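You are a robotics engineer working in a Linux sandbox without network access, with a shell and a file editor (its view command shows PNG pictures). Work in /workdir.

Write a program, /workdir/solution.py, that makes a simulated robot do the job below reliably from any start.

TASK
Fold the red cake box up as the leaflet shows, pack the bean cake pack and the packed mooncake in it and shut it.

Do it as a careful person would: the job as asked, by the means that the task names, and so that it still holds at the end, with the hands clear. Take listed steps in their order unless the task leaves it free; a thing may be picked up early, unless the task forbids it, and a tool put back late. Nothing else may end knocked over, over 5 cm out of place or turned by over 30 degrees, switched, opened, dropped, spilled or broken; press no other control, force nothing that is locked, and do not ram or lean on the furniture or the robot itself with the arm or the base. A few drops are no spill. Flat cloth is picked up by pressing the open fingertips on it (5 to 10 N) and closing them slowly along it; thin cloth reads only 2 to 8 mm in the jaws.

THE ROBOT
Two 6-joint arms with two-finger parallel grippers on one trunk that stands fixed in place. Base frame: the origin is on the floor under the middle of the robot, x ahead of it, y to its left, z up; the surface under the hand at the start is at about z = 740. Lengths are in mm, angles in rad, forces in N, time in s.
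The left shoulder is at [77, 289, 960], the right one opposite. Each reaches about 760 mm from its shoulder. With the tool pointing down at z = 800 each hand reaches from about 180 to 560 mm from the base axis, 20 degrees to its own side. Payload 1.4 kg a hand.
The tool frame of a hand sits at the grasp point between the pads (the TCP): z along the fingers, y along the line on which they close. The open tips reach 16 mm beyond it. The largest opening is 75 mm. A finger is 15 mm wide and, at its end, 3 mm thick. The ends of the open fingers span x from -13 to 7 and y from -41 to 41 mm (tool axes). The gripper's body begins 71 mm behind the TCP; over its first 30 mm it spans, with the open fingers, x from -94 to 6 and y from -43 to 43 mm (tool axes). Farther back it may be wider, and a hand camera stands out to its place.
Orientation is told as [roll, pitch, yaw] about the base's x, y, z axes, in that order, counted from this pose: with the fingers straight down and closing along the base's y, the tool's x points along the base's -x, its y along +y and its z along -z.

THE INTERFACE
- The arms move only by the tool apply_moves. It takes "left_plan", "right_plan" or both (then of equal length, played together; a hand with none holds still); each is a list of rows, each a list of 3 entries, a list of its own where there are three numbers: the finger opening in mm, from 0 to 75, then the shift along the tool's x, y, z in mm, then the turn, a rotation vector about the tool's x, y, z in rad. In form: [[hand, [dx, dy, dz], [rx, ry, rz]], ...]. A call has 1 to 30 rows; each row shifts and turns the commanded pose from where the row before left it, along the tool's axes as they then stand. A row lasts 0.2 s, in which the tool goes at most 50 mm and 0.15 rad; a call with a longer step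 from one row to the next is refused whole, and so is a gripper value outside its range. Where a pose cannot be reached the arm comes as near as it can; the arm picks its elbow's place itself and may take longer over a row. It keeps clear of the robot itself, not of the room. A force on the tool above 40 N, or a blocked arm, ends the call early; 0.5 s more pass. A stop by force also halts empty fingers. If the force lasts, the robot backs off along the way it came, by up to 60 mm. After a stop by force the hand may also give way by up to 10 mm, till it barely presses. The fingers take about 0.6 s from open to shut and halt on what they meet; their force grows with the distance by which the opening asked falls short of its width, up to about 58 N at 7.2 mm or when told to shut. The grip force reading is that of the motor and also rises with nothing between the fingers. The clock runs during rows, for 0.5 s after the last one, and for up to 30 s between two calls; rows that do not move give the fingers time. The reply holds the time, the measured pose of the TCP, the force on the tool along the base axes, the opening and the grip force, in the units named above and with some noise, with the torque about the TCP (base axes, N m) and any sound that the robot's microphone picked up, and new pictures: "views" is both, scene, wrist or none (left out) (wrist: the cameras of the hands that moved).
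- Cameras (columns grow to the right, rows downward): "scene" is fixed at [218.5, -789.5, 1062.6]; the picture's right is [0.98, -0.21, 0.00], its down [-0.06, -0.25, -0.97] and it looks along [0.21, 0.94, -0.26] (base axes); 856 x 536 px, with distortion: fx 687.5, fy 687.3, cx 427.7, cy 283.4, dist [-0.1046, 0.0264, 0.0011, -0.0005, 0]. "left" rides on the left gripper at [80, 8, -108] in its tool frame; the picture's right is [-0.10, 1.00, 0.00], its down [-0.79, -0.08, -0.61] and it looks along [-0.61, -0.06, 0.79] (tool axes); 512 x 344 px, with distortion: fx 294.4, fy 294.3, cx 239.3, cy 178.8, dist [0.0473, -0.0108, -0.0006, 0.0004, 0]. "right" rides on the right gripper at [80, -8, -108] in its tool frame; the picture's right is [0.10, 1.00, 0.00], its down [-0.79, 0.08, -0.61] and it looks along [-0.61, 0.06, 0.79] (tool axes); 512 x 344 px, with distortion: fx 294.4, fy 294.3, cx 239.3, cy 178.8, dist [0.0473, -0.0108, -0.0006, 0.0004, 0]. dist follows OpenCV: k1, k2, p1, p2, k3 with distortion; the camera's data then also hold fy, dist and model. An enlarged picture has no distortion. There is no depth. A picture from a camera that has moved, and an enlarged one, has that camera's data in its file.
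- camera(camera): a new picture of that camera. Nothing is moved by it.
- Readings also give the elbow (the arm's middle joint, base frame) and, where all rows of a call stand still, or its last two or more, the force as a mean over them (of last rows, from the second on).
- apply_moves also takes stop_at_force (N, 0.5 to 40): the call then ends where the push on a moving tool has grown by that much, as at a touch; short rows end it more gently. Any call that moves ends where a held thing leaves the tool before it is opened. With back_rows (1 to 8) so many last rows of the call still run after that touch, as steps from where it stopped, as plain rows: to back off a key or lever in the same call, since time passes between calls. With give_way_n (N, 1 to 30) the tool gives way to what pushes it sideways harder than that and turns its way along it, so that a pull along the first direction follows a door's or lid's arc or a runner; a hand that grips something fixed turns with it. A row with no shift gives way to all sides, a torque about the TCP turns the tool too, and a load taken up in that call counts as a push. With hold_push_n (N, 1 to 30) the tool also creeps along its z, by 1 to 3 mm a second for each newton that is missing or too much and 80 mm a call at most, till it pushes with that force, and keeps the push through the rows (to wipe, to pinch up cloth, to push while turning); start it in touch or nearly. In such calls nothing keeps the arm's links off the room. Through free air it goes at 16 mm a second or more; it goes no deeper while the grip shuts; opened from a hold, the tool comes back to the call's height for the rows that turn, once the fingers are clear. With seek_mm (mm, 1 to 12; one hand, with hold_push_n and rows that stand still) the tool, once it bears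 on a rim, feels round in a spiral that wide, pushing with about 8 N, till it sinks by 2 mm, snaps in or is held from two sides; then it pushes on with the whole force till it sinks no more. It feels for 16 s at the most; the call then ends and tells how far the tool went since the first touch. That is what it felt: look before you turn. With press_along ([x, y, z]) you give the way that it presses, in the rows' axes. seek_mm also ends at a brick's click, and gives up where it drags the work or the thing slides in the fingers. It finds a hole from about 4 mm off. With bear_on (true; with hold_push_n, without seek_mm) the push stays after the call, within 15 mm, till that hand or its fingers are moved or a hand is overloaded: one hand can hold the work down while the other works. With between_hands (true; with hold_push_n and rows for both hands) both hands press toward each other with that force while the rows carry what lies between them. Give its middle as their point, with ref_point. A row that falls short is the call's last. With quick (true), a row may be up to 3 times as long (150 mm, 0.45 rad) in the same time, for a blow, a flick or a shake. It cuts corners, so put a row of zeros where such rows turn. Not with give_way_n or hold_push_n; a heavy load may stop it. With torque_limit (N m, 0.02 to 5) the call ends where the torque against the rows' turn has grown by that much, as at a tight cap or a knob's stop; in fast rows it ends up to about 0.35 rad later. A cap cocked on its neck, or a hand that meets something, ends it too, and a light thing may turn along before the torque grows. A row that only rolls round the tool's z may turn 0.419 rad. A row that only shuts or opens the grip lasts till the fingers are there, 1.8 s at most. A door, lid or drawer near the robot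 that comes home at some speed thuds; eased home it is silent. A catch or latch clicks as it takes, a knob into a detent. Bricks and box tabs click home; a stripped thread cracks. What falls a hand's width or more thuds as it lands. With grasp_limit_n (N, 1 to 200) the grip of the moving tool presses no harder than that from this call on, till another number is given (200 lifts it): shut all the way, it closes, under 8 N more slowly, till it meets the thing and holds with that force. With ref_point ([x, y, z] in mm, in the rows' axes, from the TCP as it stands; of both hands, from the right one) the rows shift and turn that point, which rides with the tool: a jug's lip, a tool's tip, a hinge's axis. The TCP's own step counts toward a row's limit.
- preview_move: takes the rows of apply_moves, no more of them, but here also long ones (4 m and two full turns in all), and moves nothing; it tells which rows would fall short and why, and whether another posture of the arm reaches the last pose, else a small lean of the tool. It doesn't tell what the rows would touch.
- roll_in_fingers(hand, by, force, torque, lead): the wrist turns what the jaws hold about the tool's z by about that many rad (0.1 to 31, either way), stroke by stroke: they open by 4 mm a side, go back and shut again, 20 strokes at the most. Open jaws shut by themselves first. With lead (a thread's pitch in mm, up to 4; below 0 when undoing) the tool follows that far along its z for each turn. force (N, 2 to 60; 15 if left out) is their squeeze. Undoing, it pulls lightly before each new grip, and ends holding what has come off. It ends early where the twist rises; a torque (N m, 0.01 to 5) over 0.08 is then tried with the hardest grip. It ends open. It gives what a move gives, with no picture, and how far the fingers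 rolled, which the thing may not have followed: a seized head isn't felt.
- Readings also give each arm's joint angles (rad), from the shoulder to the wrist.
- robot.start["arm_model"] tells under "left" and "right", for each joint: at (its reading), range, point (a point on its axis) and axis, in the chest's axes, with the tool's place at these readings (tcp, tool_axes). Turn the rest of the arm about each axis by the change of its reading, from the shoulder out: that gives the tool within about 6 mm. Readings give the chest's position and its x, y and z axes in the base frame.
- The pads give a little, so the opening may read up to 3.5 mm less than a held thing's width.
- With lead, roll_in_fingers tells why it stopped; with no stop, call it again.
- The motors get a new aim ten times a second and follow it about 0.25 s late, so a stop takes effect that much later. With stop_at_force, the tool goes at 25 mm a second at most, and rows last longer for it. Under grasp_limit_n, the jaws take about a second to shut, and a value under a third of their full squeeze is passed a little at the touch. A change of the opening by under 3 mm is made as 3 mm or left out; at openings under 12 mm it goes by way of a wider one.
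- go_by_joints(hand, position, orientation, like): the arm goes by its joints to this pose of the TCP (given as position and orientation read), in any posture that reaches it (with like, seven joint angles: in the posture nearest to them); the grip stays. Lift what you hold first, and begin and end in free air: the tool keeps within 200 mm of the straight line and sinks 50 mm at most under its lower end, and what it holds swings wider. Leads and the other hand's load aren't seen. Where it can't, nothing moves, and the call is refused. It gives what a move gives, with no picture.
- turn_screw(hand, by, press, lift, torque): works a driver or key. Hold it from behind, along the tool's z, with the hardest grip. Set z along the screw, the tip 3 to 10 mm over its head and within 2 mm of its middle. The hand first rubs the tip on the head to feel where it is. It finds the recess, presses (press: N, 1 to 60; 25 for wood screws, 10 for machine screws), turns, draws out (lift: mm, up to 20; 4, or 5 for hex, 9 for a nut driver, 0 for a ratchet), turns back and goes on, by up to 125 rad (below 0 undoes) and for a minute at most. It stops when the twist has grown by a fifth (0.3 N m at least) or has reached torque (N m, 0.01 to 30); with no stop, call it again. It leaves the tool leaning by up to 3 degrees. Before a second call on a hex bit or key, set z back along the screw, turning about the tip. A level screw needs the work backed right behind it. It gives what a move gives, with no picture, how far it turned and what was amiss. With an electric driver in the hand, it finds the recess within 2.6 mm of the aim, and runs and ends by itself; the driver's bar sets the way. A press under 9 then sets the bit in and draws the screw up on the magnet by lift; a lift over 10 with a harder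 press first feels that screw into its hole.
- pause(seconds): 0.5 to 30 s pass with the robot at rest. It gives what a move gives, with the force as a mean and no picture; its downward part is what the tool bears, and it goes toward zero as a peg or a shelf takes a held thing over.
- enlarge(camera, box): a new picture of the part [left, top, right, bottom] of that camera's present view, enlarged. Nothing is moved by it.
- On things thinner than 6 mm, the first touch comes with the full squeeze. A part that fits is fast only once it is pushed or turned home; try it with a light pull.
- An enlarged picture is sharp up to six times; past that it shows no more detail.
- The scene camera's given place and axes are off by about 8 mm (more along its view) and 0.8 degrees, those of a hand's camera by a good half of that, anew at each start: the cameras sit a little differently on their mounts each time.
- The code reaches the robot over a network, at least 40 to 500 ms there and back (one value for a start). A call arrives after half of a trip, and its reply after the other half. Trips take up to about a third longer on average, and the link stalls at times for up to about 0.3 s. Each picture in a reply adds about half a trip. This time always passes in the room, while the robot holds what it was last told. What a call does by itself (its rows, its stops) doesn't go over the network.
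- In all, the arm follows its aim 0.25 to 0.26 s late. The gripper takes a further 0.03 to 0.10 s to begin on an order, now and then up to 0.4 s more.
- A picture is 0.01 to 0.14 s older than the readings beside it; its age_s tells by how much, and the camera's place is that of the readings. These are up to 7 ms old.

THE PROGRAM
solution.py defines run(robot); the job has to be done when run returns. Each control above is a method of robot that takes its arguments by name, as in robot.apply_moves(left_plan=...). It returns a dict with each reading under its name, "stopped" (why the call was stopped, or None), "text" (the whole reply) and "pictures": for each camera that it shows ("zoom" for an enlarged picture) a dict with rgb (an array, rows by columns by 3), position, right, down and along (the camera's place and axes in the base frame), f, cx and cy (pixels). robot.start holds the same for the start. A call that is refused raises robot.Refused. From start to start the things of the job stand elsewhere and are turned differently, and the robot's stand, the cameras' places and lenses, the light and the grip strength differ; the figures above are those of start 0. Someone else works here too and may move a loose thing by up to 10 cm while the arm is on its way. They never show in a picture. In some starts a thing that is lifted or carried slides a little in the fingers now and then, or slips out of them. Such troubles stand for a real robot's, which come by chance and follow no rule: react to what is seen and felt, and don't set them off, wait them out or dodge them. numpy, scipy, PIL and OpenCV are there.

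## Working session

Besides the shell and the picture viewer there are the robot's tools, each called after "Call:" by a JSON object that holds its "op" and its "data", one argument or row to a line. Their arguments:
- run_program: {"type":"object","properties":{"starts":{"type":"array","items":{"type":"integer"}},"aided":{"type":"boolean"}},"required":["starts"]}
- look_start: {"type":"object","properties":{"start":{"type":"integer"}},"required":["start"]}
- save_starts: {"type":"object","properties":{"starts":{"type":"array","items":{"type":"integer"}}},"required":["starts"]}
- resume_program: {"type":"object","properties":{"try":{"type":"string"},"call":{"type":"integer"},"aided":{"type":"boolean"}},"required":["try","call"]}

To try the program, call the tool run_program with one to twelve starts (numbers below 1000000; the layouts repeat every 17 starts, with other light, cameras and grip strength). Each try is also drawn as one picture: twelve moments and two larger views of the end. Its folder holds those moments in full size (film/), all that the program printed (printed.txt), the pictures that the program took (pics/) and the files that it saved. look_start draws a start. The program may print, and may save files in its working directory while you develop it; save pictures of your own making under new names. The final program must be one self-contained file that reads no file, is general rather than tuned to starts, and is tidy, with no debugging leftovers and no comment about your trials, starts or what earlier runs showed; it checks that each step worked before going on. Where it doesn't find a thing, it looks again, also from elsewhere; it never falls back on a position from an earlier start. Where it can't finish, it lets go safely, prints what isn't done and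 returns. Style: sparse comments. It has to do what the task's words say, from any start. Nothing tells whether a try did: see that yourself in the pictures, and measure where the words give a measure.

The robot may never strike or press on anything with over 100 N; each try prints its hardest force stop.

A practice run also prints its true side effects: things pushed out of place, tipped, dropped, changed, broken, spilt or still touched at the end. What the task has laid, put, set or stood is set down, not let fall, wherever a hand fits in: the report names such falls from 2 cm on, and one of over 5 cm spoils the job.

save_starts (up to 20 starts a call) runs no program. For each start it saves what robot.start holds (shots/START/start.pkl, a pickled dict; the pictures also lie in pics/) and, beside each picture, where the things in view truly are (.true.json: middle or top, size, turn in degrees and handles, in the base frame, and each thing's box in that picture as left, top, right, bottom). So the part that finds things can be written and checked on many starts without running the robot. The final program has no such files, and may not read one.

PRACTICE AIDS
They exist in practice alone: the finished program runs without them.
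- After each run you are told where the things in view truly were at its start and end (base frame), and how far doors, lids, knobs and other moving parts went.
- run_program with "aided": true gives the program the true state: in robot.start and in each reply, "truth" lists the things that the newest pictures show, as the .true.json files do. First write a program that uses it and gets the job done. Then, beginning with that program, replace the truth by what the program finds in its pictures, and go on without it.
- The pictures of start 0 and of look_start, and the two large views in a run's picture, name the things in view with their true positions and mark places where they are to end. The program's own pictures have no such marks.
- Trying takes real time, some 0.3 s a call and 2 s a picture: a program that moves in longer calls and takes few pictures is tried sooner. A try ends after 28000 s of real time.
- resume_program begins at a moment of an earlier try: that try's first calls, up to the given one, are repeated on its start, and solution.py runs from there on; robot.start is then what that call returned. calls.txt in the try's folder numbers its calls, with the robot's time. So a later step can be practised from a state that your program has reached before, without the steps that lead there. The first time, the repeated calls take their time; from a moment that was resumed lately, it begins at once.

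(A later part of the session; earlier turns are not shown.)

Call:
{"op": "run_program", "data": {
  "starts": [102,103,104,105,106,107,108,109,110,111,112,113]
}}

```text
start 102: the program ran to its end; ended at 978 s after 467 calls; force stops 1, the hardest at 40 N; side effects: none; picture: runs/113_start102/film.png
truly, at the start (base frame, mm): red cake box middle [356.0, 134.0, 741.0], turned -89.0 degrees; bean cake pack middle [359.0, -225.0, 750.0], turned 109.0 degrees; red cake box inside top [360.0, 134.0, 743.0], turned -89.0 degrees; packed mooncake middle [267.0, -178.0, 751.0], turned 124.0 degrees; red cake box left outer wall middle [354.0, 256.0, 741.0], turned to 0.0 degrees (shut 90.0, open 0.0); red cake box back wall middle [452.0, 136.0, 741.0], turned to -0.0 degrees (shut 90.0, open 0.0); red cake box front wall middle [261.0, 132.0, 741.0], turned to 0.0 degrees (shut 90.0, open 0.0); red cake box left back ear middle [448.0, 248.0, 741.0], turned to 0.0 degrees (shut 90.0, open 0.0); red cake box left wall top middle [353.0, 294.0, 741.0], turned to 0.0 degrees (shut 90.0, open 0.0); red cake box left front ear middle [260.0, 244.0, 741.0], turned to -0.0 degrees (shut 90.0, open 0.0); red cake box right outer wall middle [359.0, 11.0, 741.0], turned to 0.0 degrees (shut 90.0, open 0.0); red cake box left inner wall middle [352.0, 330.0, 741.0], turned to 0.0 degrees (shut 90.0, open 0.0); red cake box right back ear middle [453.0, 23.0, 741.0], turned to 0.0 degrees (shut 90.0, open 0.0); red cake box right front ear middle [264.0, 19.0, 741.0], turned to -0.0 degrees (shut 90.0, open 0.0); red cake box right inner wall middle [360.0, -63.0, 741.0], turned to 0.0 degrees (shut 90.0, open 0.0); red cake box lid middle [546.0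, 138.0, 741.0], turned to -0.0 degrees (shut 90.0, open 0.0)
truly, at the end (base frame, mm): red cake box middle [409.0, 64.0, 741.0], turned -89.0 degrees; red cake box right wall top middle [410.0, -21.0, 810.0], turned to 89.6 degrees (shut 90.0, open 0.0); red cake box left wall top middle [407.0, 149.0, 809.0], turned to 92.8 degrees (shut 90.0, open 0.0); red cake box right outer wall middle [410.0, -24.0, 776.0], turned to 89.6 degrees (shut 90.0, open 0.0); red cake box right lid wing middle [411.0, -13.0, 782.0], turned to 89.1 degrees (shut 90.0, open 0.0); red cake box left outer wall middle [407.0, 153.0, 776.0], turned to 89.6 degrees (shut 90.0, open 0.0); red cake box left lid wing middle [408.0, 142.0, 782.0], turned to 89.1 degrees (shut 90.0, open 0.0); red cake box right inner wall middle [410.0, -17.0, 776.0], turned to 89.8 degrees (shut 90.0, open 0.0); red cake box left inner wall middle [407.0, 146.0, 776.0], turned to 86.6 degrees (shut 90.0, open 0.0); red cake box lid middle [409.0, 64.0, 807.0], turned to 91.1 degrees (shut 90.0, open 0.0); red cake box front wall middle [347.0, 63.0, 775.0], turned to 89.2 degrees (shut 90.0, open 0.0); red cake box tuck flap middle [350.0, 63.0, 774.0], turned to 88.5 degrees (shut 90.0, open 0.0); red cake box back wall middle [469.0, 65.0, 776.0], turned to 91.1 degrees (shut 90.0, open 0.0)
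truly, parts that move: red cake box left outer wall turns from 90 (shut) to 0 (open) degrees: 0 at the start, 0 to 90.4 on the way, 89.6 at the end; red cake box back wall turns from 90 (shut) to 0 (open) degrees: -0 at the start, -0 to 150 on the way, 91.1 at the end; red cake box front wall turns from 90 (shut) to 0 (open) degrees: 0 at the start, 0 to 151.2 on the way, 89.2 at the end; red cake box left back ear turns from 90 (shut) to 0 (open) degrees: 0 at the start, -31.7 to 172 on the way, 89.6 at the end; red cake box left wall top turns from 90 (shut) to 0 (open) degrees: 0 at the start, 0 to 99.1 on the way, 92.8 at the end; red cake box left front ear turns from 90 (shut) to 0 (open) degrees: -0 at the start, -43.4 to 172 on the way, 89.5 at the end; red cake box right outer wall turns from 90 (shut) to 0 (open) degrees: 0 at the start, 0 to 90.5 on the way, 89.6 at the end; red cake box left inner wall turns from 90 (shut) to 0 (open) degrees: 0 at the start, 0 to 107.9 on the way, 86.6 at the end
raising the back wall: stopped in row 3 (left hand): the force on the tool passed its limit at 40 N (the readings are from after the stop); the commanded pose is now the measured one
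The box is folded, packed and shut.

start 103: the program ran to its end; ended at 918 s after 450 calls; force stops 0; side effects: none; picture: runs/113_start103/film.png
truly, at the start (base frame, mm): red cake box middle [379.0, 122.0, 741.0], turned -80.0 degrees; bean cake pack middle [292.0, -196.0, 750.0], turned 46.0 degrees; red cake box inside top [383.0, 123.0, 743.0], turned -80.0 degrees; packed mooncake middle [425.0, -250.0, 751.0], turned -151.0 degrees; yellow t-shirt middle [477.0, -556.0, 766.0], its own corners (two of the hem, then the upper outer ends) [[495.0, -564.0, 741.0], [461.0, -506.0, 741.0], [439.0, -469.0, 745.0], [543.0, -629.0, 741.0]], the middle of its top edge [476.0, -441.0, 741.0], 24% lying open; red cake box front wall middle [286.0, 106.0, 741.0], turned to 0.0 degrees (shut 90.0, open 0.0); red cake box left front ear middle [268.0, 217.0, 741.0], turned to -0.0 degrees (shut 90.0, open 0.0); red cake box left outer wall middle [359.0, 243.0, 741.0], turned to 0.0 degrees (shut 90.0, open 0.0); red cake box right front ear middle [305.0, -5.0, 741.0], turned to -0.0 degrees (shut 90.0, open 0.0); red cake box left wall top middle [353.0, 280.0, 741.0], turned to 0.0 degrees (shut 90.0, open 0.0); red cake box right outer wall middle [400.0, 1.0, 741.0], turned to 0.0 degrees (shut 90.0, open 0.0); red cake box back wall middle [474.0, 138.0, 741.0], turned to -0.0 degrees (shut 90.0, open 0.0); red cake box left inner wall middle [347.0, 316.0, 741.0], turned to 0.0 degrees (shut 90.0, open 0.0); red cake box left back ear middle [453.0, 249.0, 741.0], turned to 0.0 degrees (shut 90.0, open 0.0); red cake box right wall top middle [406.0, -36.0, 741.0], turned to 0.0 degrees (shut 90.0, open 0.0); red cake box right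 back ear middle [491.0, 27.0, 741.0], turned to 0.0 degrees (shut 90.0, open 0.0)
truly, at the end (base frame, mm): red cake box middle [402.0, 76.0, 741.0], turned -89.0 degrees; red cake box right wall top middle [404.0, -9.0, 810.0], turned to 84.7 degrees (shut 90.0, open 0.0); red cake box left wall top middle [400.0, 161.0, 809.0], turned to 93.0 degrees (shut 90.0, open 0.0); red cake box right outer wall middle [404.0, -13.0, 776.0], turned to 89.6 degrees (shut 90.0, open 0.0); red cake box right lid wing middle [405.0, -2.0, 782.0], turned to 89.2 degrees (shut 90.0, open 0.0); red cake box right inner wall middle [404.0, -6.0, 777.0], turned to 94.7 degrees (shut 90.0, open 0.0); red cake box left outer wall middle [400.0, 164.0, 776.0], turned to 89.6 degrees (shut 90.0, open 0.0); red cake box left lid wing middle [401.0, 153.0, 782.0], turned to 89.1 degrees (shut 90.0, open 0.0); red cake box left inner wall middle [400.0, 157.0, 776.0], turned to 86.4 degrees (shut 90.0, open 0.0); red cake box lid middle [402.0, 76.0, 807.0], turned to 91.1 degrees (shut 90.0, open 0.0); red cake box front wall middle [340.0, 74.0, 775.0], turned to 89.2 degrees (shut 90.0, open 0.0); red cake box tuck flap middle [343.0, 74.0, 774.0], turned to 88.6 degrees (shut 90.0, open 0.0); red cake box back wall middle [463.0, 77.0, 776.0], turned to 91.1 degrees (shut 90.0, open 0.0)
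truly, parts that move: red cake box front wall turns from 90 (shut) to 0 (open) degrees: 0 at the start, 0 to 156.9 on the way, 89.2 at the end; red cake box left front ear turns from 90 (shut) to 0 (open) degrees: -0 at the start, -62.5 to 172 on the way, 89.5 at the end; red cake box left outer wall turns from 90 (shut) to 0 (open) degrees: 0 at the start, -0.1 to 90.4 on the way, 89.6 at the end; red cake box right front ear turns from 90 (shut) to 0 (open) degrees: -0 at the start, -62.5 to 172 on the way, 89.5 at the end; red cake box left wall top turns from 90 (shut) to 0 (open) degrees: 0 at the start, 0 to 98.5 on the way, 93 at the end; red cake box right outer wall turns from 90 (shut) to 0 (open) degrees: 0 at the start, 0 to 90.5 on the way, 89.6 at the end; red cake box back wall turns from 90 (shut) to 0 (open) degrees: -0 at the start, -0 to 150.9 on the way, 91.1 at the end; red cake box left inner wall turns from 90 (shut) to 0 (open) degrees: 0 at the start, 0 to 120 on the way, 86.4 at the end
The box is folded, packed and shut.

start 104: the program ran to its end; ended at 985 s after 466 calls; force stops 0; side effects: none; picture: runs/113_start104/film.png
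truly, at the start (base frame, mm): red cake box middle [383.0, 148.0, 741.0], turned -70.0 degrees; bean cake pack middle [421.0, -172.0, 750.0], turned -59.0 degrees; red cake box inside top [387.0, 149.0, 743.0], turned -70.0 degrees; packed mooncake middle [596.0, -11.0, 751.0], turned 10.0 degrees; red cake box left outer wall middle [341.0, 263.0, 741.0], turned to 0.0 degrees (shut 90.0, open 0.0); red cake box left front ear middle [256.0, 221.0, 741.0], turned to -0.0 degrees (shut 90.0, open 0.0); red cake box front wall middle [294.0, 115.0, 741.0], turned to 0.0 degrees (shut 90.0, open 0.0); red cake box left wall top middle [328.0, 298.0, 741.0], turned to 0.0 degrees (shut 90.0, open 0.0); yellow t-shirt middle [527.0, -456.0, 766.0], its own corners (two of the hem, then the upper outer ends) [[545.0, -464.0, 741.0], [511.0, -406.0, 741.0], [489.0, -369.0, 745.0], [593.0, -529.0, 741.0]], the middle of its top edge [526.0, -341.0, 741.0], 24% lying open; red cake box left back ear middle [433.0, 286.0, 741.0], turned to 0.0 degrees (shut 90.0, open 0.0); red cake box back wall middle [473.0, 181.0, 741.0], turned to -0.0 degrees (shut 90.0, open 0.0); red cake box left inner wall middle [315.0, 332.0, 741.0], turned to 0.0 degrees (shut 90.0, open 0.0); red cake box right outer wall middle [425.0, 33.0, 741.0], turned to 0.0 degrees (shut 90.0, open 0.0); red cake box right front ear middle [333.0, 10.0, 741.0], turned to -0.0 degrees (shut 90.0, open 0.0); red cake box right back ear middle [510.0, 75.0, 741.0], turned to 0.0 degrees (shut 90.0, open 0.0); red cake box right wall top middle [438.0, -2.0, 741.0], turned to 0.0 degrees (shut 90.0, open 0.0)
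truly, at the end (base frame, mm): red cake box middle [386.0, 71.0, 741.0], turned -89.0 degrees; red cake box left wall top middle [385.0, 156.0, 809.0], turned to 93.0 degrees (shut 90.0, open 0.0); red cake box right wall top middle [387.0, -14.0, 809.0], turned to 92.9 degrees (shut 90.0, open 0.0); red cake box left outer wall middle [385.0, 159.0, 776.0], turned to 89.6 degrees (shut 90.0, open 0.0); red cake box right outer wall middle [387.0, -18.0, 776.0], turned to 89.6 degrees (shut 90.0, open 0.0); red cake box left lid wing middle [386.0, 148.0, 782.0], turned to 89.5 degrees (shut 90.0, open 0.0); red cake box right lid wing middle [387.0, -6.0, 782.0], turned to 90.0 degrees (shut 90.0, open 0.0); red cake box left inner wall middle [385.0, 152.0, 776.0], turned to 86.4 degrees (shut 90.0, open 0.0); red cake box right inner wall middle [387.0, -10.0, 776.0], turned to 86.5 degrees (shut 90.0, open 0.0); red cake box lid middle [386.0, 71.0, 807.0], turned to 91.1 degrees (shut 90.0, open 0.0); red cake box front wall middle [324.0, 70.0, 775.0], turned to 89.2 degrees (shut 90.0, open 0.0); red cake box tuck flap middle [327.0, 70.0, 774.0], turned to 88.5 degrees (shut 90.0, open 0.0); red cake box back wall middle [447.0, 72.0, 776.0], turned to 91.1 degrees (shut 90.0, open 0.0); yellow t-shirt middle [527.0, -456.0, 766.0], its own corners (two of the hem, then the upper outer ends) [[545.0, -464.0, 741.0], [511.0, -406.0, 741.0], [489.0, -369.0, 745.0], [593.0, -529.0, 741.0]], the middle of its top edge [526.0, -341.0, 741.0], 24% lying open
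truly, parts that move: red cake box left outer wall turns from 90 (shut) to 0 (open) degrees: 0 at the start, -0.3 to 90.4 on the way, 89.6 at the end; red cake box left front ear turns from 90 (shut) to 0 (open) degrees: -0 at the start, -41.8 to 170.4 on the way, 89.5 at the end; red cake box front wall turns from 90 (shut) to 0 (open) degrees: 0 at the start, 0 to 150.9 on the way, 89.2 at the end; red cake box left wall top turns from 90 (shut) to 0 (open) degrees: 0 at the start, -0.2 to 98.2 on the way, 93 at the end; red cake box left back ear turns from 90 (shut) to 0 (open) degrees: 0 at the start, -38.9 to 172 on the way, 89.6 at the end; red cake box back wall turns from 90 (shut) to 0 (open) degrees: -0 at the start, -0 to 151.8 on the way, 91.1 at the end; red cake box left inner wall turns from 90 (shut) to 0 (open) degrees: 0 at the start, -0.3 to 119.4 on the way, 86.4 at the end; red cake box right outer wall turns from 90 (shut) to 0 (open) degrees: 0 at the start, 0 to 90.4 on the way, 89.6 at the end
packing the packed mooncake: the packed mooncake is out of sight
The box is folded, packed and shut.

start 105: the program ran to its end; ended at 946 s after 443 calls; force stops 1, the hardest at 40 N; side effects: none; picture: runs/113_start105/film.png
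truly, at the start (base frame, mm): red cake box middle [412.0, 86.0, 741.0], turned -84.0 degrees; bean cake pack middle [474.0, -263.0, 750.0], turned -105.0 degrees; red cake box inside top [416.0, 86.0, 743.0], turned -84.0 degrees; packed mooncake middle [382.0, -238.0, 751.0], turned -31.0 degrees; red cake box right inner wall middle [432.0, -110.0, 741.0], turned to 0.0 degrees (shut 90.0, open 0.0); red cake box right wall top middle [428.0, -73.0, 741.0], turned to 0.0 degrees (shut 90.0, open 0.0); red cake box right front ear middle [330.0, -36.0, 741.0], turned to -0.0 degrees (shut 90.0, open 0.0); red cake box right outer wall middle [424.0, -36.0, 741.0], turned to 0.0 degrees (shut 90.0, open 0.0); red cake box left inner wall middle [391.0, 281.0, 741.0], turned to 0.0 degrees (shut 90.0, open 0.0); red cake box right back ear middle [517.0, -17.0, 741.0], turned to 0.0 degrees (shut 90.0, open 0.0); red cake box left wall top middle [395.0, 245.0, 741.0], turned to 0.0 degrees (shut 90.0, open 0.0); red cake box front wall middle [317.0, 76.0, 741.0], turned to 0.0 degrees (shut 90.0, open 0.0); red cake box left front ear middle [306.0, 188.0, 741.0], turned to -0.0 degrees (shut 90.0, open 0.0); red cake box left outer wall middle [399.0, 207.0, 741.0], turned to 0.0 degrees (shut 90.0, open 0.0); red cake box right lid wing middle [611.0, 3.0, 741.0], turned to 0.0 degrees (shut 90.0, open 0.0); red cake box back wall middle [507.0, 96.0, 741.0], turned to -0.0 degrees (shut 90.0, open 0.0)
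truly, at the end (base frame, mm): red cake box middle [398.0, 64.0, 741.0], turned -90.0 degrees; red cake box left wall top middle [398.0, 150.0, 809.0], turned to 93.6 degrees (shut 90.0, open 0.0); red cake box right wall top middle [399.0, -21.0, 809.0], turned to 93.6 degrees (shut 90.0, open 0.0); red cake box left outer wall middle [398.0, 153.0, 776.0], turned to 89.6 degrees (shut 90.0, open 0.0); red cake box left lid wing middle [399.0, 142.0, 782.0], turned to 89.1 degrees (shut 90.0, open 0.0); red cake box left inner wall middle [398.0, 146.0, 776.0], turned to 85.8 degrees (shut 90.0, open 0.0); red cake box right outer wall middle [399.0, -24.0, 776.0], turned to 89.6 degrees (shut 90.0, open 0.0); red cake box right lid wing middle [399.0, -13.0, 782.0], turned to 89.1 degrees (shut 90.0, open 0.0); red cake box right inner wall middle [399.0, -17.0, 776.0], turned to 85.8 degrees (shut 90.0, open 0.0); red cake box lid middle [398.0, 64.0, 807.0], turned to 91.1 degrees (shut 90.0, open 0.0); red cake box front wall middle [336.0, 64.0, 775.0], turned to 89.2 degrees (shut 90.0, open 0.0); red cake box tuck flap middle [339.0, 64.0, 774.0], turned to 88.5 degrees (shut 90.0, open 0.0); red cake box back wall middle [459.0, 65.0, 776.0], turned to 91.1 degrees (shut 90.0, open 0.0)
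truly, parts that move: red cake box right inner wall turns from 90 (shut) to 0 (open) degrees: 0 at the start, 0 to 114.7 on the way, 85.8 at the end; red cake box right wall top turns from 90 (shut) to 0 (open) degrees: 0 at the start, 0 to 98.8 on the way, 93.6 at the end; red cake box right front ear turns from 90 (shut) to 0 (open) degrees: -0 at the start, -40.1 to 172 on the way, 89.6 at the end; red cake box right outer wall turns from 90 (shut) to 0 (open) degrees: 0 at the start, 0 to 90.5 on the way, 89.6 at the end; red cake box left inner wall turns from 90 (shut) to 0 (open) degrees: 0 at the start, 0 to 102.5 on the way, 85.8 at the end; red cake box right back ear turns from 90 (shut) to 0 (open) degrees: 0 at the start, -30.6 to 170.5 on the way, 89.6 at the end; red cake box left wall top turns from 90 (shut) to 0 (open) degrees: 0 at the start, 0 to 98.3 on the way, 93.6 at the end; red cake box front wall turns from 90 (shut) to 0 (open) degrees: 0 at the start, 0 to 150.6 on the way, 89.2 at the end
raising the back wall: stopped in row 3 (left hand): the force on the tool passed its limit at 40 N (the readings are from after the stop); the commanded pose is now the measured one
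The box is folded, packed and shut.

start 106: the program ran to its end; ended at 1057 s after 481 calls; force stops 0; side effects: none; picture: runs/113_start106/film.png
truly, at the start (base frame, mm): red cake box middle [336.0, 132.0, 741.0], turned -71.0 degrees; bean cake pack middle [290.0, -262.0, 750.0], turned 28.0 degrees; red cake box inside top [339.0, 133.0, 743.0], turned -71.0 degrees; packed mooncake middle [319.0, -171.0, 751.0], turned 93.0 degrees; red cake box front wall middle [246.0, 101.0, 741.0], turned to 0.0 degrees (shut 90.0, open 0.0); red cake box right inner wall middle [400.0, -54.0, 741.0], turned to 0.0 degrees (shut 90.0, open 0.0); red cake box right outer wall middle [375.0, 16.0, 741.0], turned to 0.0 degrees (shut 90.0, open 0.0); red cake box right front ear middle [283.0, -5.0, 741.0], turned to -0.0 degrees (shut 90.0, open 0.0); red cake box back wall middle [426.0, 163.0, 741.0], turned to -0.0 degrees (shut 90.0, open 0.0); red cake box right wall top middle [388.0, -19.0, 741.0], turned to 0.0 degrees (shut 90.0, open 0.0); red cake box left outer wall middle [296.0, 248.0, 741.0], turned to 0.0 degrees (shut 90.0, open 0.0); red cake box left front ear middle [210.0, 208.0, 741.0], turned to -0.0 degrees (shut 90.0, open 0.0); red cake box right back ear middle [461.0, 56.0, 741.0], turned to 0.0 degrees (shut 90.0, open 0.0); red cake box left back ear middle [388.0, 269.0, 741.0], turned to 0.0 degrees (shut 90.0, open 0.0); red cake box left wall top middle [283.0, 283.0, 741.0], turned to 0.0 degrees (shut 90.0, open 0.0); red cake box left inner wall middle [271.0, 318.0, 741.0], turned to 0.0 degrees (shut 90.0, open 0.0)
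truly, at the end (base frame, mm): red cake box right wall top middle [432.0, -23.0, 810.0], turned to 88.2 degrees (shut 90.0, open 0.0); red cake box left wall top middle [457.0, 146.0, 809.0], turned to 93.4 degrees (shut 90.0, open 0.0); red cake box right outer wall middle [431.0, -26.0, 776.0], turned to 89.6 degrees (shut 90.0, open 0.0); red cake box right lid wing middle [434.0, -15.0, 782.0], turned to 90.1 degrees (shut 90.0, open 0.0); red cake box right inner wall middle [432.0, -19.0, 776.0], turned to 91.2 degrees (shut 90.0, open 0.0); red cake box left outer wall middle [458.0, 149.0, 776.0], turned to 89.6 degrees (shut 90.0, open 0.0); red cake box left lid wing middle [457.0, 138.0, 782.0], turned to 89.6 degrees (shut 90.0, open 0.0); red cake box left inner wall middle [456.0, 142.0, 776.0], turned to 86.0 degrees (shut 90.0, open 0.0); red cake box lid middle [445.0, 62.0, 807.0], turned to 91.1 degrees (shut 90.0, open 0.0); red cake box front wall middle [383.0, 71.0, 775.0], turned to 89.2 degrees (shut 90.0, open 0.0); red cake box tuck flap middle [386.0, 70.0, 774.0], turned to 88.5 degrees (shut 90.0, open 0.0); red cake box back wall middle [504.0, 53.0, 776.0], turned to 91.1 degrees (shut 90.0, open 0.0); box leaflet middle [751.0, 77.0, 873.0], turned -91.0 degrees
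truly, parts that move: red cake box front wall turns from 90 (shut) to 0 (open) degrees: 0 at the start, 0 to 152.3 on the way, 89.2 at the end; red cake box right inner wall turns from 90 (shut) to 0 (open) degrees: 0 at the start, 0 to 112.9 on the way, 91.2 at the end; red cake box right outer wall turns from 90 (shut) to 0 (open) degrees: 0 at the start, 0 to 90.5 on the way, 89.6 at the end; red cake box right front ear turns from 90 (shut) to 0 (open) degrees: -0 at the start, -46.7 to 172 on the way, 89.5 at the end; red cake box back wall turns from 90 (shut) to 0 (open) degrees: -0 at the start, -0 to 150.6 on the way, 91.1 at the end; red cake box right wall top turns from 90 (shut) to 0 (open) degrees: 0 at the start, 0 to 98.2 on the way, 88.2 at the end; red cake box left outer wall turns from 90 (shut) to 0 (open) degrees: 0 at the start, 0 to 90.4 on the way, 89.6 at the end; red cake box left front ear turns from 90 (shut) to 0 (open) degrees: -0 at the start, -46.7 to 172 on the way, 89.5 at the end
The box is folded, packed and shut.

start 107: the program ran to its end; ended at 1081 s after 450 calls; force stops 0; side effects: none; picture: runs/113_start107/film.png
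truly, at the start (base frame, mm): red cake box middle [271.0, 136.0, 741.0], turned -88.0 degrees; bean cake pack middle [502.0, -81.0, 750.0], turned 90.0 degrees; red cake box inside top [275.0, 136.0, 743.0], turned -88.0 degrees; packed mooncake middle [364.0, -229.0, 751.0], turned 138.0 degrees; red cake box back wall middle [367.0, 138.0, 741.0], turned to -0.0 degrees (shut 90.0, open 0.0); yellow t-shirt middle [427.0, -506.0, 766.0], its own corners (two of the hem, then the upper outer ends) [[445.0, -514.0, 741.0], [411.0, -456.0, 741.0], [389.0, -419.0, 745.0], [493.0, -579.0, 741.0]], the middle of its top edge [426.0, -391.0, 741.0], 24% lying open; red cake box left outer wall middle [268.0, 258.0, 741.0], turned to 0.0 degrees (shut 90.0, open 0.0); red cake box front wall middle [176.0, 133.0, 741.0], turned to 0.0 degrees (shut 90.0, open 0.0); red cake box left back ear middle [362.0, 251.0, 741.0], turned to 0.0 degrees (shut 90.0, open 0.0); red cake box right outer wall middle [275.0, 13.0, 741.0], turned to 0.0 degrees (shut 90.0, open 0.0); red cake box right back ear middle [368.0, 26.0, 741.0], turned to 0.0 degrees (shut 90.0, open 0.0); red cake box left wall top middle [267.0, 295.0, 741.0], turned to 0.0 degrees (shut 90.0, open 0.0); red cake box left front ear middle [174.0, 245.0, 741.0], turned to -0.0 degrees (shut 90.0, open 0.0); red cake box right front ear middle [180.0, 20.0, 741.0], turned to -0.0 degrees (shut 90.0, open 0.0); red cake box right wall top middle [276.0, -24.0, 741.0], turned to 0.0 degrees (shut 90.0, open 0.0); red cake box lid middle [460.0, 141.0, 741.0], turned to -0.0 degrees (shut 90.0, open 0.0)
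truly, at the end (base frame, mm): red cake box middle [390.0, 74.0, 741.0], turned -89.0 degrees; red cake box left wall top middle [388.0, 159.0, 809.0], turned to 93.0 degrees (shut 90.0, open 0.0); red cake box right wall top middle [392.0, -11.0, 809.0], turned to 92.7 degrees (shut 90.0, open 0.0); red cake box left outer wall middle [388.0, 163.0, 776.0], turned to 89.6 degrees (shut 90.0, open 0.0); red cake box right outer wall middle [392.0, -14.0, 776.0], turned to 89.6 degrees (shut 90.0, open 0.0); red cake box left lid wing middle [389.0, 151.0, 782.0], turned to 91.2 degrees (shut 90.0, open 0.0); red cake box right lid wing middle [392.0, -2.0, 782.0], turned to 92.1 degrees (shut 90.0, open 0.0); red cake box left inner wall middle [388.0, 156.0, 776.0], turned to 86.3 degrees (shut 90.0, open 0.0); red cake box right inner wall middle [391.0, -7.0, 776.0], turned to 86.7 degrees (shut 90.0, open 0.0); red cake box lid middle [390.0, 74.0, 807.0], turned to 91.1 degrees (shut 90.0, open 0.0); red cake box front wall middle [328.0, 73.0, 775.0], turned to 89.2 degrees (shut 90.0, open 0.0); red cake box tuck flap middle [331.0, 73.0, 774.0], turned to 88.5 degrees (shut 90.0, open 0.0); red cake box back wall middle [451.0, 76.0, 776.0], turned to 91.1 degrees (shut 90.0, open 0.0); yellow t-shirt middle [427.0, -506.0, 766.0], its own corners (two of the hem, then the upper outer ends) [[445.0, -514.0, 741.0], [411.0, -456.0, 741.0], [389.0, -419.0, 745.0], [493.0, -579.0, 741.0]], the middle of its top edge [426.0, -391.0, 741.0], 24% lying open
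truly, parts that move: red cake box back wall turns from 90 (shut) to 0 (open) degrees: -0 at the start, -0 to 152.6 on the way, 91.1 at the end; red cake box left outer wall turns from 90 (shut) to 0 (open) degrees: 0 at the start, -0.1 to 90.4 on the way, 89.6 at the end; red cake box front wall turns from 90 (shut) to 0 (open) degrees: 0 at the start, 0 to 155.5 on the way, 89.2 at the end; red cake box left back ear turns from 90 (shut) to 0 (open) degrees: 0 at the start, -41.8 to 172 on the way, 89.6 at the end; red cake box right outer wall turns from 90 (shut) to 0 (open) degrees: 0 at the start, 0 to 90.5 on the way, 89.6 at the end; red cake box right back ear turns from 90 (shut) to 0 (open) degrees: 0 at the start, -41.8 to 172 on the way, 89.6 at the end; red cake box left wall top turns from 90 (shut) to 0 (open) degrees: 0 at the start, 0 to 97.8 on the way, 93 at the end; red cake box left front ear turns from 90 (shut) to 0 (open) degrees: -0 at the start, -57.7 to 171.3 on the way, 89.6 at the end
setting the bean cake pack aside: the bean cake pack is out of sight
The box is folded, packed and shut.

start 108: the program ran to its end; ended at 1057 s after 492 calls; force stops 1, the hardest at 40 N; side effects: none; picture: runs/113_start108/film.png
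truly, at the start (base frame, mm): red cake box middle [318.0, 136.0, 741.0], turned -94.0 degrees; bean cake pack middle [357.0, -264.0, 750.0], turned 72.0 degrees; red cake box inside top [322.0, 136.0, 743.0], turned -94.0 degrees; packed mooncake middle [236.0, -146.0, 751.0], turned -1.0 degrees; red cake box front wall middle [223.0, 143.0, 741.0], turned to 0.0 degrees (shut 90.0, open 0.0); red cake box back wall middle [414.0, 130.0, 741.0], turned to -0.0 degrees (shut 90.0, open 0.0); red cake box right outer wall middle [310.0, 14.0, 741.0], turned to 0.0 degrees (shut 90.0, open 0.0); red cake box right front ear middle [217.0, 30.0, 741.0], turned to -0.0 degrees (shut 90.0, open 0.0); red cake box right inner wall middle [305.0, -60.0, 741.0], turned to 0.0 degrees (shut 90.0, open 0.0); red cake box right back ear middle [405.0, 18.0, 741.0], turned to 0.0 degrees (shut 90.0, open 0.0); red cake box left outer wall middle [327.0, 259.0, 741.0], turned to 0.0 degrees (shut 90.0, open 0.0); red cake box right wall top middle [308.0, -23.0, 741.0], turned to 0.0 degrees (shut 90.0, open 0.0); red cake box left front ear middle [232.0, 255.0, 741.0], turned to -0.0 degrees (shut 90.0, open 0.0); red cake box left back ear middle [420.0, 242.0, 741.0], turned to 0.0 degrees (shut 90.0, open 0.0); red cake box left wall top middle [329.0, 296.0, 741.0], turned to 0.0 degrees (shut 90.0, open 0.0); red cake box lid middle [507.0, 124.0, 741.0], turned to -0.0 degrees (shut 90.0, open 0.0)
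truly, at the end (base frame, mm): red cake box left wall top middle [393.0, 145.0, 809.0], turned to 93.5 degrees (shut 90.0, open 0.0); red cake box right wall top middle [402.0, -25.0, 810.0], turned to 90.1 degrees (shut 90.0, open 0.0); red cake box left outer wall middle [393.0, 149.0, 776.0], turned to 89.6 degrees (shut 90.0, open 0.0); red cake box left lid wing middle [394.0, 138.0, 782.0], turned to 89.1 degrees (shut 90.0, open 0.0); red cake box right outer wall middle [402.0, -28.0, 776.0], turned to 89.6 degrees (shut 90.0, open 0.0); red cake box right lid wing middle [402.0, -17.0, 782.0], turned to 89.1 degrees (shut 90.0, open 0.0); red cake box left inner wall middle [393.0, 142.0, 776.0], turned to 85.9 degrees (shut 90.0, open 0.0); red cake box right inner wall middle [402.0, -21.0, 776.0], turned to 89.3 degrees (shut 90.0, open 0.0); red cake box lid middle [398.0, 60.0, 807.0], turned to 91.1 degrees (shut 90.0, open 0.0); red cake box front wall middle [336.0, 57.0, 775.0], turned to 89.2 degrees (shut 90.0, open 0.0); red cake box tuck flap middle [339.0, 57.0, 774.0], turned to 88.6 degrees (shut 90.0, open 0.0); red cake box back wall middle [458.0, 64.0, 776.0], turned to 91.1 degrees (shut 90.0, open 0.0)
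truly, parts that move: red cake box front wall turns from 90 (shut) to 0 (open) degrees: 0 at the start, 0 to 154.5 on the way, 89.2 at the end; red cake box back wall turns from 90 (shut) to 0 (open) degrees: -0 at the start, -0 to 151.3 on the way, 91.1 at the end; red cake box right outer wall turns from 90 (shut) to 0 (open) degrees: 0 at the start, 0 to 90.5 on the way, 89.6 at the end; red cake box right front ear turns from 90 (shut) to 0 (open) degrees: -0 at the start, -53.9 to 172 on the way, 89.5 at the end; red cake box right inner wall turns from 90 (shut) to 0 (open) degrees: 0 at the start, 0 to 115.7 on the way, 89.3 at the end; red cake box right back ear turns from 90 (shut) to 0 (open) degrees: 0 at the start, -36.2 to 172 on the way, 89.6 at the end; red cake box left outer wall turns from 90 (shut) to 0 (open) degrees: 0 at the start, -0.1 to 90.4 on the way, 89.6 at the end; red cake box right wall top turns from 90 (shut) to 0 (open) degrees: 0 at the start, 0 to 99.1 on the way, 90.1 at the end
moving the blank: stopped in row 4 (right hand): the force on the tool passed its limit at 40 N (the readings are from after the stop); the commanded pose is now the measured one
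The box is folded, packed and shut.

start 109: the program ran to its end; ended at 951 s after 433 calls; force stops 0; side effects: none; picture: runs/113_start109/film.png
truly, at the start (base frame, mm): red cake box middle [407.0, 87.0, 741.0], turned -89.0 degrees; bean cake pack middle [609.0, -89.0, 750.0], turned -141.0 degrees; red cake box inside top [411.0, 87.0, 743.0], turned -89.0 degrees; packed mooncake middle [374.0, -236.0, 751.0], turned -12.0 degrees; red cake box front wall middle [312.0, 85.0, 741.0], turned to 0.0 degrees (shut 90.0, open 0.0); red cake box left front ear middle [310.0, 197.0, 741.0], turned to -0.0 degrees (shut 90.0, open 0.0); red cake box left outer wall middle [404.0, 209.0, 741.0], turned to 0.0 degrees (shut 90.0, open 0.0); red cake box right front ear middle [315.0, -28.0, 741.0], turned to -0.0 degrees (shut 90.0, open 0.0); red cake box left wall top middle [403.0, 247.0, 741.0], turned to 0.0 degrees (shut 90.0, open 0.0); red cake box right outer wall middle [409.0, -36.0, 741.0], turned to 0.0 degrees (shut 90.0, open 0.0); red cake box right inner wall middle [411.0, -110.0, 741.0], turned to 0.0 degrees (shut 90.0, open 0.0); red cake box left inner wall middle [402.0, 283.0, 741.0], turned to 0.0 degrees (shut 90.0, open 0.0); red cake box right wall top middle [410.0, -73.0, 741.0], turned to 0.0 degrees (shut 90.0, open 0.0); red cake box back wall middle [502.0, 89.0, 741.0], turned to -0.0 degrees (shut 90.0, open 0.0); red cake box left back ear middle [498.0, 201.0, 741.0], turned to 0.0 degrees (shut 90.0, open 0.0); red cake box right back ear middle [503.0, -24.0, 741.0], turned to 0.0 degrees (shut 90.0, open 0.0)
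truly, at the end (base frame, mm): red cake box left wall top middle [389.0, 159.0, 809.0], turned to 93.0 degrees (shut 90.0, open 0.0); red cake box right wall top middle [399.0, -11.0, 810.0], turned to 86.2 degrees (shut 90.0, open 0.0); red cake box left outer wall middle [389.0, 163.0, 776.0], turned to 89.6 degrees (shut 90.0, open 0.0); red cake box right outer wall middle [399.0, -14.0, 776.0], turned to 89.6 degrees (shut 90.0, open 0.0); red cake box left lid wing middle [390.0, 151.0, 782.0], turned to 91.0 degrees (shut 90.0, open 0.0); red cake box right lid wing middle [399.0, -3.0, 782.0], turned to 89.9 degrees (shut 90.0, open 0.0); red cake box left inner wall middle [389.0, 156.0, 776.0], turned to 86.4 degrees (shut 90.0, open 0.0); red cake box right inner wall middle [399.0, -7.0, 776.0], turned to 93.1 degrees (shut 90.0, open 0.0); red cake box lid middle [394.0, 74.0, 807.0], turned to 91.1 degrees (shut 90.0, open 0.0); red cake box front wall middle [332.0, 71.0, 775.0], turned to 89.2 degrees (shut 90.0, open 0.0); red cake box tuck flap middle [335.0, 71.0, 774.0], turned to 88.6 degrees (shut 90.0, open 0.0); red cake box back wall middle [455.0, 78.0, 776.0], turned to 91.1 degrees (shut 90.0, open 0.0)
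truly, parts that move: red cake box front wall turns from 90 (shut) to 0 (open) degrees: 0 at the start, 0 to 150.2 on the way, 89.2 at the end; red cake box left front ear turns from 90 (shut) to 0 (open) degrees: -0 at the start, -38.1 to 171.2 on the way, 89.5 at the end; red cake box left outer wall turns from 90 (shut) to 0 (open) degrees: 0 at the start, -0.1 to 90.4 on the way, 89.6 at the end; red cake box right front ear turns from 90 (shut) to 0 (open) degrees: -0 at the start, -38.1 to 172 on the way, 89.5 at the end; red cake box left wall top turns from 90 (shut) to 0 (open) degrees: 0 at the start, 0 to 98.4 on the way, 93 at the end; red cake box right outer wall turns from 90 (shut) to 0 (open) degrees: 0 at the start, 0 to 90.5 on the way, 89.6 at the end; red cake box right inner wall turns from 90 (shut) to 0 (open) degrees: 0 at the start, 0 to 118.8 on the way, 93.1 at the end; red cake box left inner wall turns from 90 (shut) to 0 (open) degrees: 0 at the start, -0.1 to 119.7 on the way, 86.4 at the end
The box is folded, packed and shut.

start 110: the program ran to its end; ended at 1232 s after 550 calls; force stops 0; side effects: none; picture: runs/113_start110/film.png
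truly, at the start (base frame, mm): red cake box middle [222.0, 234.0, 741.0], turned -84.0 degrees; bean cake pack middle [267.0, -43.0, 750.0], turned -3.0 degrees; red cake box inside top [226.0, 235.0, 743.0], turned -84.0 degrees; packed mooncake middle [356.0, 37.0, 751.0], turned 10.0 degrees; red cake box right inner wall middle [243.0, 39.0, 741.0], turned to 0.0 degrees (shut 90.0, open 0.0); red cake box right wall top middle [239.0, 75.0, 741.0], turned to 0.0 degrees (shut 90.0, open 0.0); red cake box right outer wall middle [235.0, 112.0, 741.0], turned to 0.0 degrees (shut 90.0, open 0.0); red cake box right back ear middle [327.0, 132.0, 741.0], turned to 0.0 degrees (shut 90.0, open 0.0); red cake box left back ear middle [304.0, 356.0, 741.0], turned to 0.0 degrees (shut 90.0, open 0.0); red cake box left inner wall middle [201.0, 430.0, 741.0], turned to 0.0 degrees (shut 90.0, open 0.0); red cake box left wall top middle [205.0, 393.0, 741.0], turned to 0.0 degrees (shut 90.0, open 0.0); red cake box right lid wing middle [422.0, 152.0, 741.0], turned to 0.0 degrees (shut 90.0, open 0.0); red cake box left outer wall middle [209.0, 356.0, 741.0], turned to 0.0 degrees (shut 90.0, open 0.0); red cake box left lid wing middle [400.0, 356.0, 741.0], turned to 0.0 degrees (shut 90.0, open 0.0); red cake box back wall middle [317.0, 244.0, 741.0], turned to -0.0 degrees (shut 90.0, open 0.0); red cake box front wall middle [127.0, 224.0, 741.0], turned to 0.0 degrees (shut 90.0, open 0.0)
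truly, at the end (base frame, mm): red cake box middle [619.0, 20.0, 741.0], turned -104.0 degrees; bean cake pack middle [616.0, 68.0, 753.0], turned -12.0 degrees; packed mooncake middle [592.0, -4.0, 754.0], turned -15.0 degrees; red cake box right lid wing middle [597.0, -51.0, 822.0], turned to 96.1 degrees (shut 90.0, open 0.0); red cake box tuck flap middle [552.0, 36.0, 868.0], turned to 49.0 degrees (shut 90.0, open 0.0); red cake box right wall top middle [598.0, -63.0, 809.0], turned to 93.0 degrees (shut 90.0, open 0.0); red cake box left lid wing middle [634.0, 96.0, 822.0], turned to 89.6 degrees (shut 90.0, open 0.0); red cake box left wall top middle [640.0, 102.0, 809.0], turned to 92.4 degrees (shut 90.0, open 0.0); red cake box right outer wall middle [598.0, -66.0, 776.0], turned to 89.6 degrees (shut 90.0, open 0.0); box leaflet middle [765.0, 248.0, 873.0], turned -77.0 degrees; red cake box right inner wall middle [599.0, -59.0, 776.0], turned to 86.3 degrees (shut 90.0, open 0.0); red cake box left outer wall middle [640.0, 106.0, 776.0], turned to 89.6 degrees (shut 90.0, open 0.0); red cake box lid middle [629.0, 17.0, 843.0], turned to 55.1 degrees (shut 90.0, open 0.0); red cake box front wall middle [560.0, 34.0, 775.0], turned to 91.0 degrees (shut 90.0, open 0.0); red cake box back wall middle [678.0, 5.0, 776.0], turned to 91.1 degrees (shut 90.0, open 0.0); yellow t-shirt middle [377.0, -406.0, 766.0], its own corners (two of the hem, then the upper outer ends) [[395.0, -414.0, 741.0], [361.0, -356.0, 741.0], [339.0, -319.0, 745.0], [443.0, -479.0, 741.0]], the middle of its top edge [376.0, -291.0, 741.0], 24% lying open
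truly, parts that move: red cake box right inner wall turns from 90 (shut) to 0 (open) degrees: 0 at the start, 0 to 118.1 on the way, 86.3 at the end; red cake box right wall top turns from 90 (shut) to 0 (open) degrees: 0 at the start, 0 to 98.2 on the way, 93 at the end; red cake box right outer wall turns from 90 (shut) to 0 (open) degrees: 0 at the start, 0 to 90.5 on the way, 89.6 at the end; red cake box right back ear turns from 90 (shut) to 0 (open) degrees: 0 at the start, -35.4 to 172 on the way, 89.6 at the end; red cake box left back ear turns from 90 (shut) to 0 (open) degrees: 0 at the start, -35.4 to 172 on the way, 89.6 at the end; red cake box left inner wall turns from 90 (shut) to 0 (open) degrees: 0 at the start, -0.2 to 119.9 on the way, 87 at the end; red cake box left wall top turns from 90 (shut) to 0 (open) degrees: 0 at the start, 0 to 98.1 on the way, 92.4 at the end; red cake box right lid wing turns from 90 (shut) to 0 (open) degrees: 0 at the start, 0 to 172 on the way, 96.1 at the end
Gave up (shutting the lid). Not done: shutting the box.

start 111: the program ran to its end; ended at 944 s after 468 calls; force stops 0; side effects: none; picture: runs/113_start111/film.png
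truly, at the start (base frame, mm): red cake box middle [311.0, 195.0, 741.0], turned -92.0 degrees; bean cake pack middle [317.0, -83.0, 750.0], turned -63.0 degrees; red cake box inside top [315.0, 195.0, 743.0], turned -92.0 degrees; packed mooncake middle [537.0, -97.0, 751.0], turned 52.0 degrees; red cake box back wall middle [406.0, 193.0, 741.0], turned to -0.0 degrees (shut 90.0, open 0.0); red cake box left outer wall middle [314.0, 318.0, 741.0], turned to 0.0 degrees (shut 90.0, open 0.0); red cake box left back ear middle [408.0, 305.0, 741.0], turned to 0.0 degrees (shut 90.0, open 0.0); red cake box front wall middle [215.0, 198.0, 741.0], turned to 0.0 degrees (shut 90.0, open 0.0); red cake box left wall top middle [315.0, 355.0, 741.0], turned to 0.0 degrees (shut 90.0, open 0.0); red cake box left front ear middle [220.0, 310.0, 741.0], turned to -0.0 degrees (shut 90.0, open 0.0); red cake box right outer wall middle [307.0, 73.0, 741.0], turned to 0.0 degrees (shut 90.0, open 0.0); red cake box right back ear middle [402.0, 80.0, 741.0], turned to 0.0 degrees (shut 90.0, open 0.0); red cake box left inner wall middle [316.0, 392.0, 741.0], turned to 0.0 degrees (shut 90.0, open 0.0); red cake box lid middle [500.0, 190.0, 741.0], turned to -0.0 degrees (shut 90.0, open 0.0); yellow t-shirt middle [477.0, -406.0, 766.0], its own corners (two of the hem, then the upper outer ends) [[495.0, -414.0, 741.0], [461.0, -356.0, 741.0], [439.0, -319.0, 745.0], [543.0, -479.0, 741.0]], the middle of its top edge [476.0, -291.0, 741.0], 24% lying open; red cake box right front ear middle [213.0, 85.0, 741.0], turned to -0.0 degrees (shut 90.0, open 0.0)
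truly, at the end (base frame, mm): red cake box right wall top middle [420.0, -15.0, 810.0], turned to 89.5 degrees (shut 90.0, open 0.0); red cake box left wall top middle [425.0, 155.0, 809.0], turned to 93.0 degrees (shut 90.0, open 0.0); red cake box right outer wall middle [420.0, -19.0, 776.0], turned to 89.6 degrees (shut 90.0, open 0.0); red cake box right lid wing middle [422.0, -4.0, 782.0], turned to 97.4 degrees (shut 90.0, open 0.0); red cake box right inner wall middle [421.0, -12.0, 776.0], turned to 89.9 degrees (shut 90.0, open 0.0); red cake box left outer wall middle [425.0, 158.0, 776.0], turned to 89.6 degrees (shut 90.0, open 0.0); red cake box left lid wing middle [425.0, 147.0, 782.0], turned to 89.4 degrees (shut 90.0, open 0.0); red cake box left inner wall middle [425.0, 151.0, 776.0], turned to 86.4 degrees (shut 90.0, open 0.0); red cake box lid middle [423.0, 70.0, 807.0], turned to 91.1 degrees (shut 90.0, open 0.0); red cake box front wall middle [361.0, 71.0, 775.0], turned to 89.3 degrees (shut 90.0, open 0.0); red cake box back wall middle [484.0, 68.0, 776.0], turned to 91.1 degrees (shut 90.0, open 0.0); yellow t-shirt middle [477.0, -406.0, 766.0], its own corners (two of the hem, then the upper outer ends) [[495.0, -414.0, 741.0], [461.0, -356.0, 741.0], [439.0, -319.0, 745.0], [543.0, -479.0, 741.0]], the middle of its top edge [476.0, -291.0, 741.0], 24% lying open
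truly, parts that move: red cake box back wall turns from 90 (shut) to 0 (open) degrees: -0 at the start, -0.1 to 150.7 on the way, 91.1 at the end; red cake box left outer wall turns from 90 (shut) to 0 (open) degrees: 0 at the start, -0.1 to 90.4 on the way, 89.6 at the end; red cake box left back ear turns from 90 (shut) to 0 (open) degrees: 0 at the start, -34.5 to 172 on the way, 89.6 at the end; red cake box front wall turns from 90 (shut) to 0 (open) degrees: 0 at the start, 0 to 156.1 on the way, 89.3 at the end; red cake box left wall top turns from 90 (shut) to 0 (open) degrees: 0 at the start, 0 to 98.4 on the way, 93 at the end; red cake box left front ear turns from 90 (shut) to 0 (open) degrees: -0 at the start, -58.9 to 170.8 on the way, 89.5 at the end; red cake box right outer wall turns from 90 (shut) to 0 (open) degrees: 0 at the start, 0 to 90.4 on the way, 89.6 at the end; red cake box right back ear turns from 90 (shut) to 0 (open) degrees: 0 at the start, -34.5 to 172 on the way, 89.6 at the end
The box is folded, packed and shut.

start 112: the program ran to its end; ended at 1212 s after 509 calls; force stops 0; side effects: none; picture: runs/113_start112/film.png
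truly, at the start (base frame, mm): red cake box middle [391.0, 180.0, 741.0], turned -104.0 degrees; bean cake pack middle [476.0, -198.0, 750.0], turned -91.0 degrees; red cake box inside top [395.0, 179.0, 743.0], turned -104.0 degrees; packed mooncake middle [324.0, -206.0, 751.0], turned 41.0 degrees; red cake box right front ear middle [273.0, 93.0, 742.0], turned to -0.0 degrees (shut 90.0, open 0.0); red cake box front wall middle [298.0, 202.0, 741.0], turned to 0.0 degrees (shut 90.0, open 0.0); red cake box right outer wall middle [362.0, 61.0, 741.0], turned to -0.0 degrees (shut 90.0, open 0.0); yellow t-shirt middle [477.0, -506.0, 766.0], its own corners (two of the hem, then the upper outer ends) [[495.0, -514.0, 741.0], [461.0, -456.0, 741.0], [439.0, -419.0, 745.0], [543.0, -579.0, 741.0]], the middle of its top edge [476.0, -391.0, 741.0], 24% lying open; red cake box right wall top middle [353.0, 25.0, 741.0], turned to 0.0 degrees (shut 90.0, open 0.0); red cake box right inner wall middle [345.0, -11.0, 741.0], turned to 0.0 degrees (shut 90.0, open 0.0); red cake box right back ear middle [456.0, 49.0, 741.0], turned to 0.0 degrees (shut 90.0, open 0.0); red cake box back wall middle [484.0, 158.0, 741.0], turned to -0.0 degrees (shut 90.0, open 0.0); red cake box left front ear middle [325.0, 311.0, 741.0], turned to -0.0 degrees (shut 90.0, open 0.0); red cake box left outer wall middle [419.0, 299.0, 741.0], turned to 0.0 degrees (shut 90.0, open 0.0); red cake box left wall top middle [428.0, 335.0, 741.0], turned to 0.0 degrees (shut 90.0, open 0.0); red cake box left back ear middle [509.0, 267.0, 741.0], turned to 0.0 degrees (shut 90.0, open 0.0)
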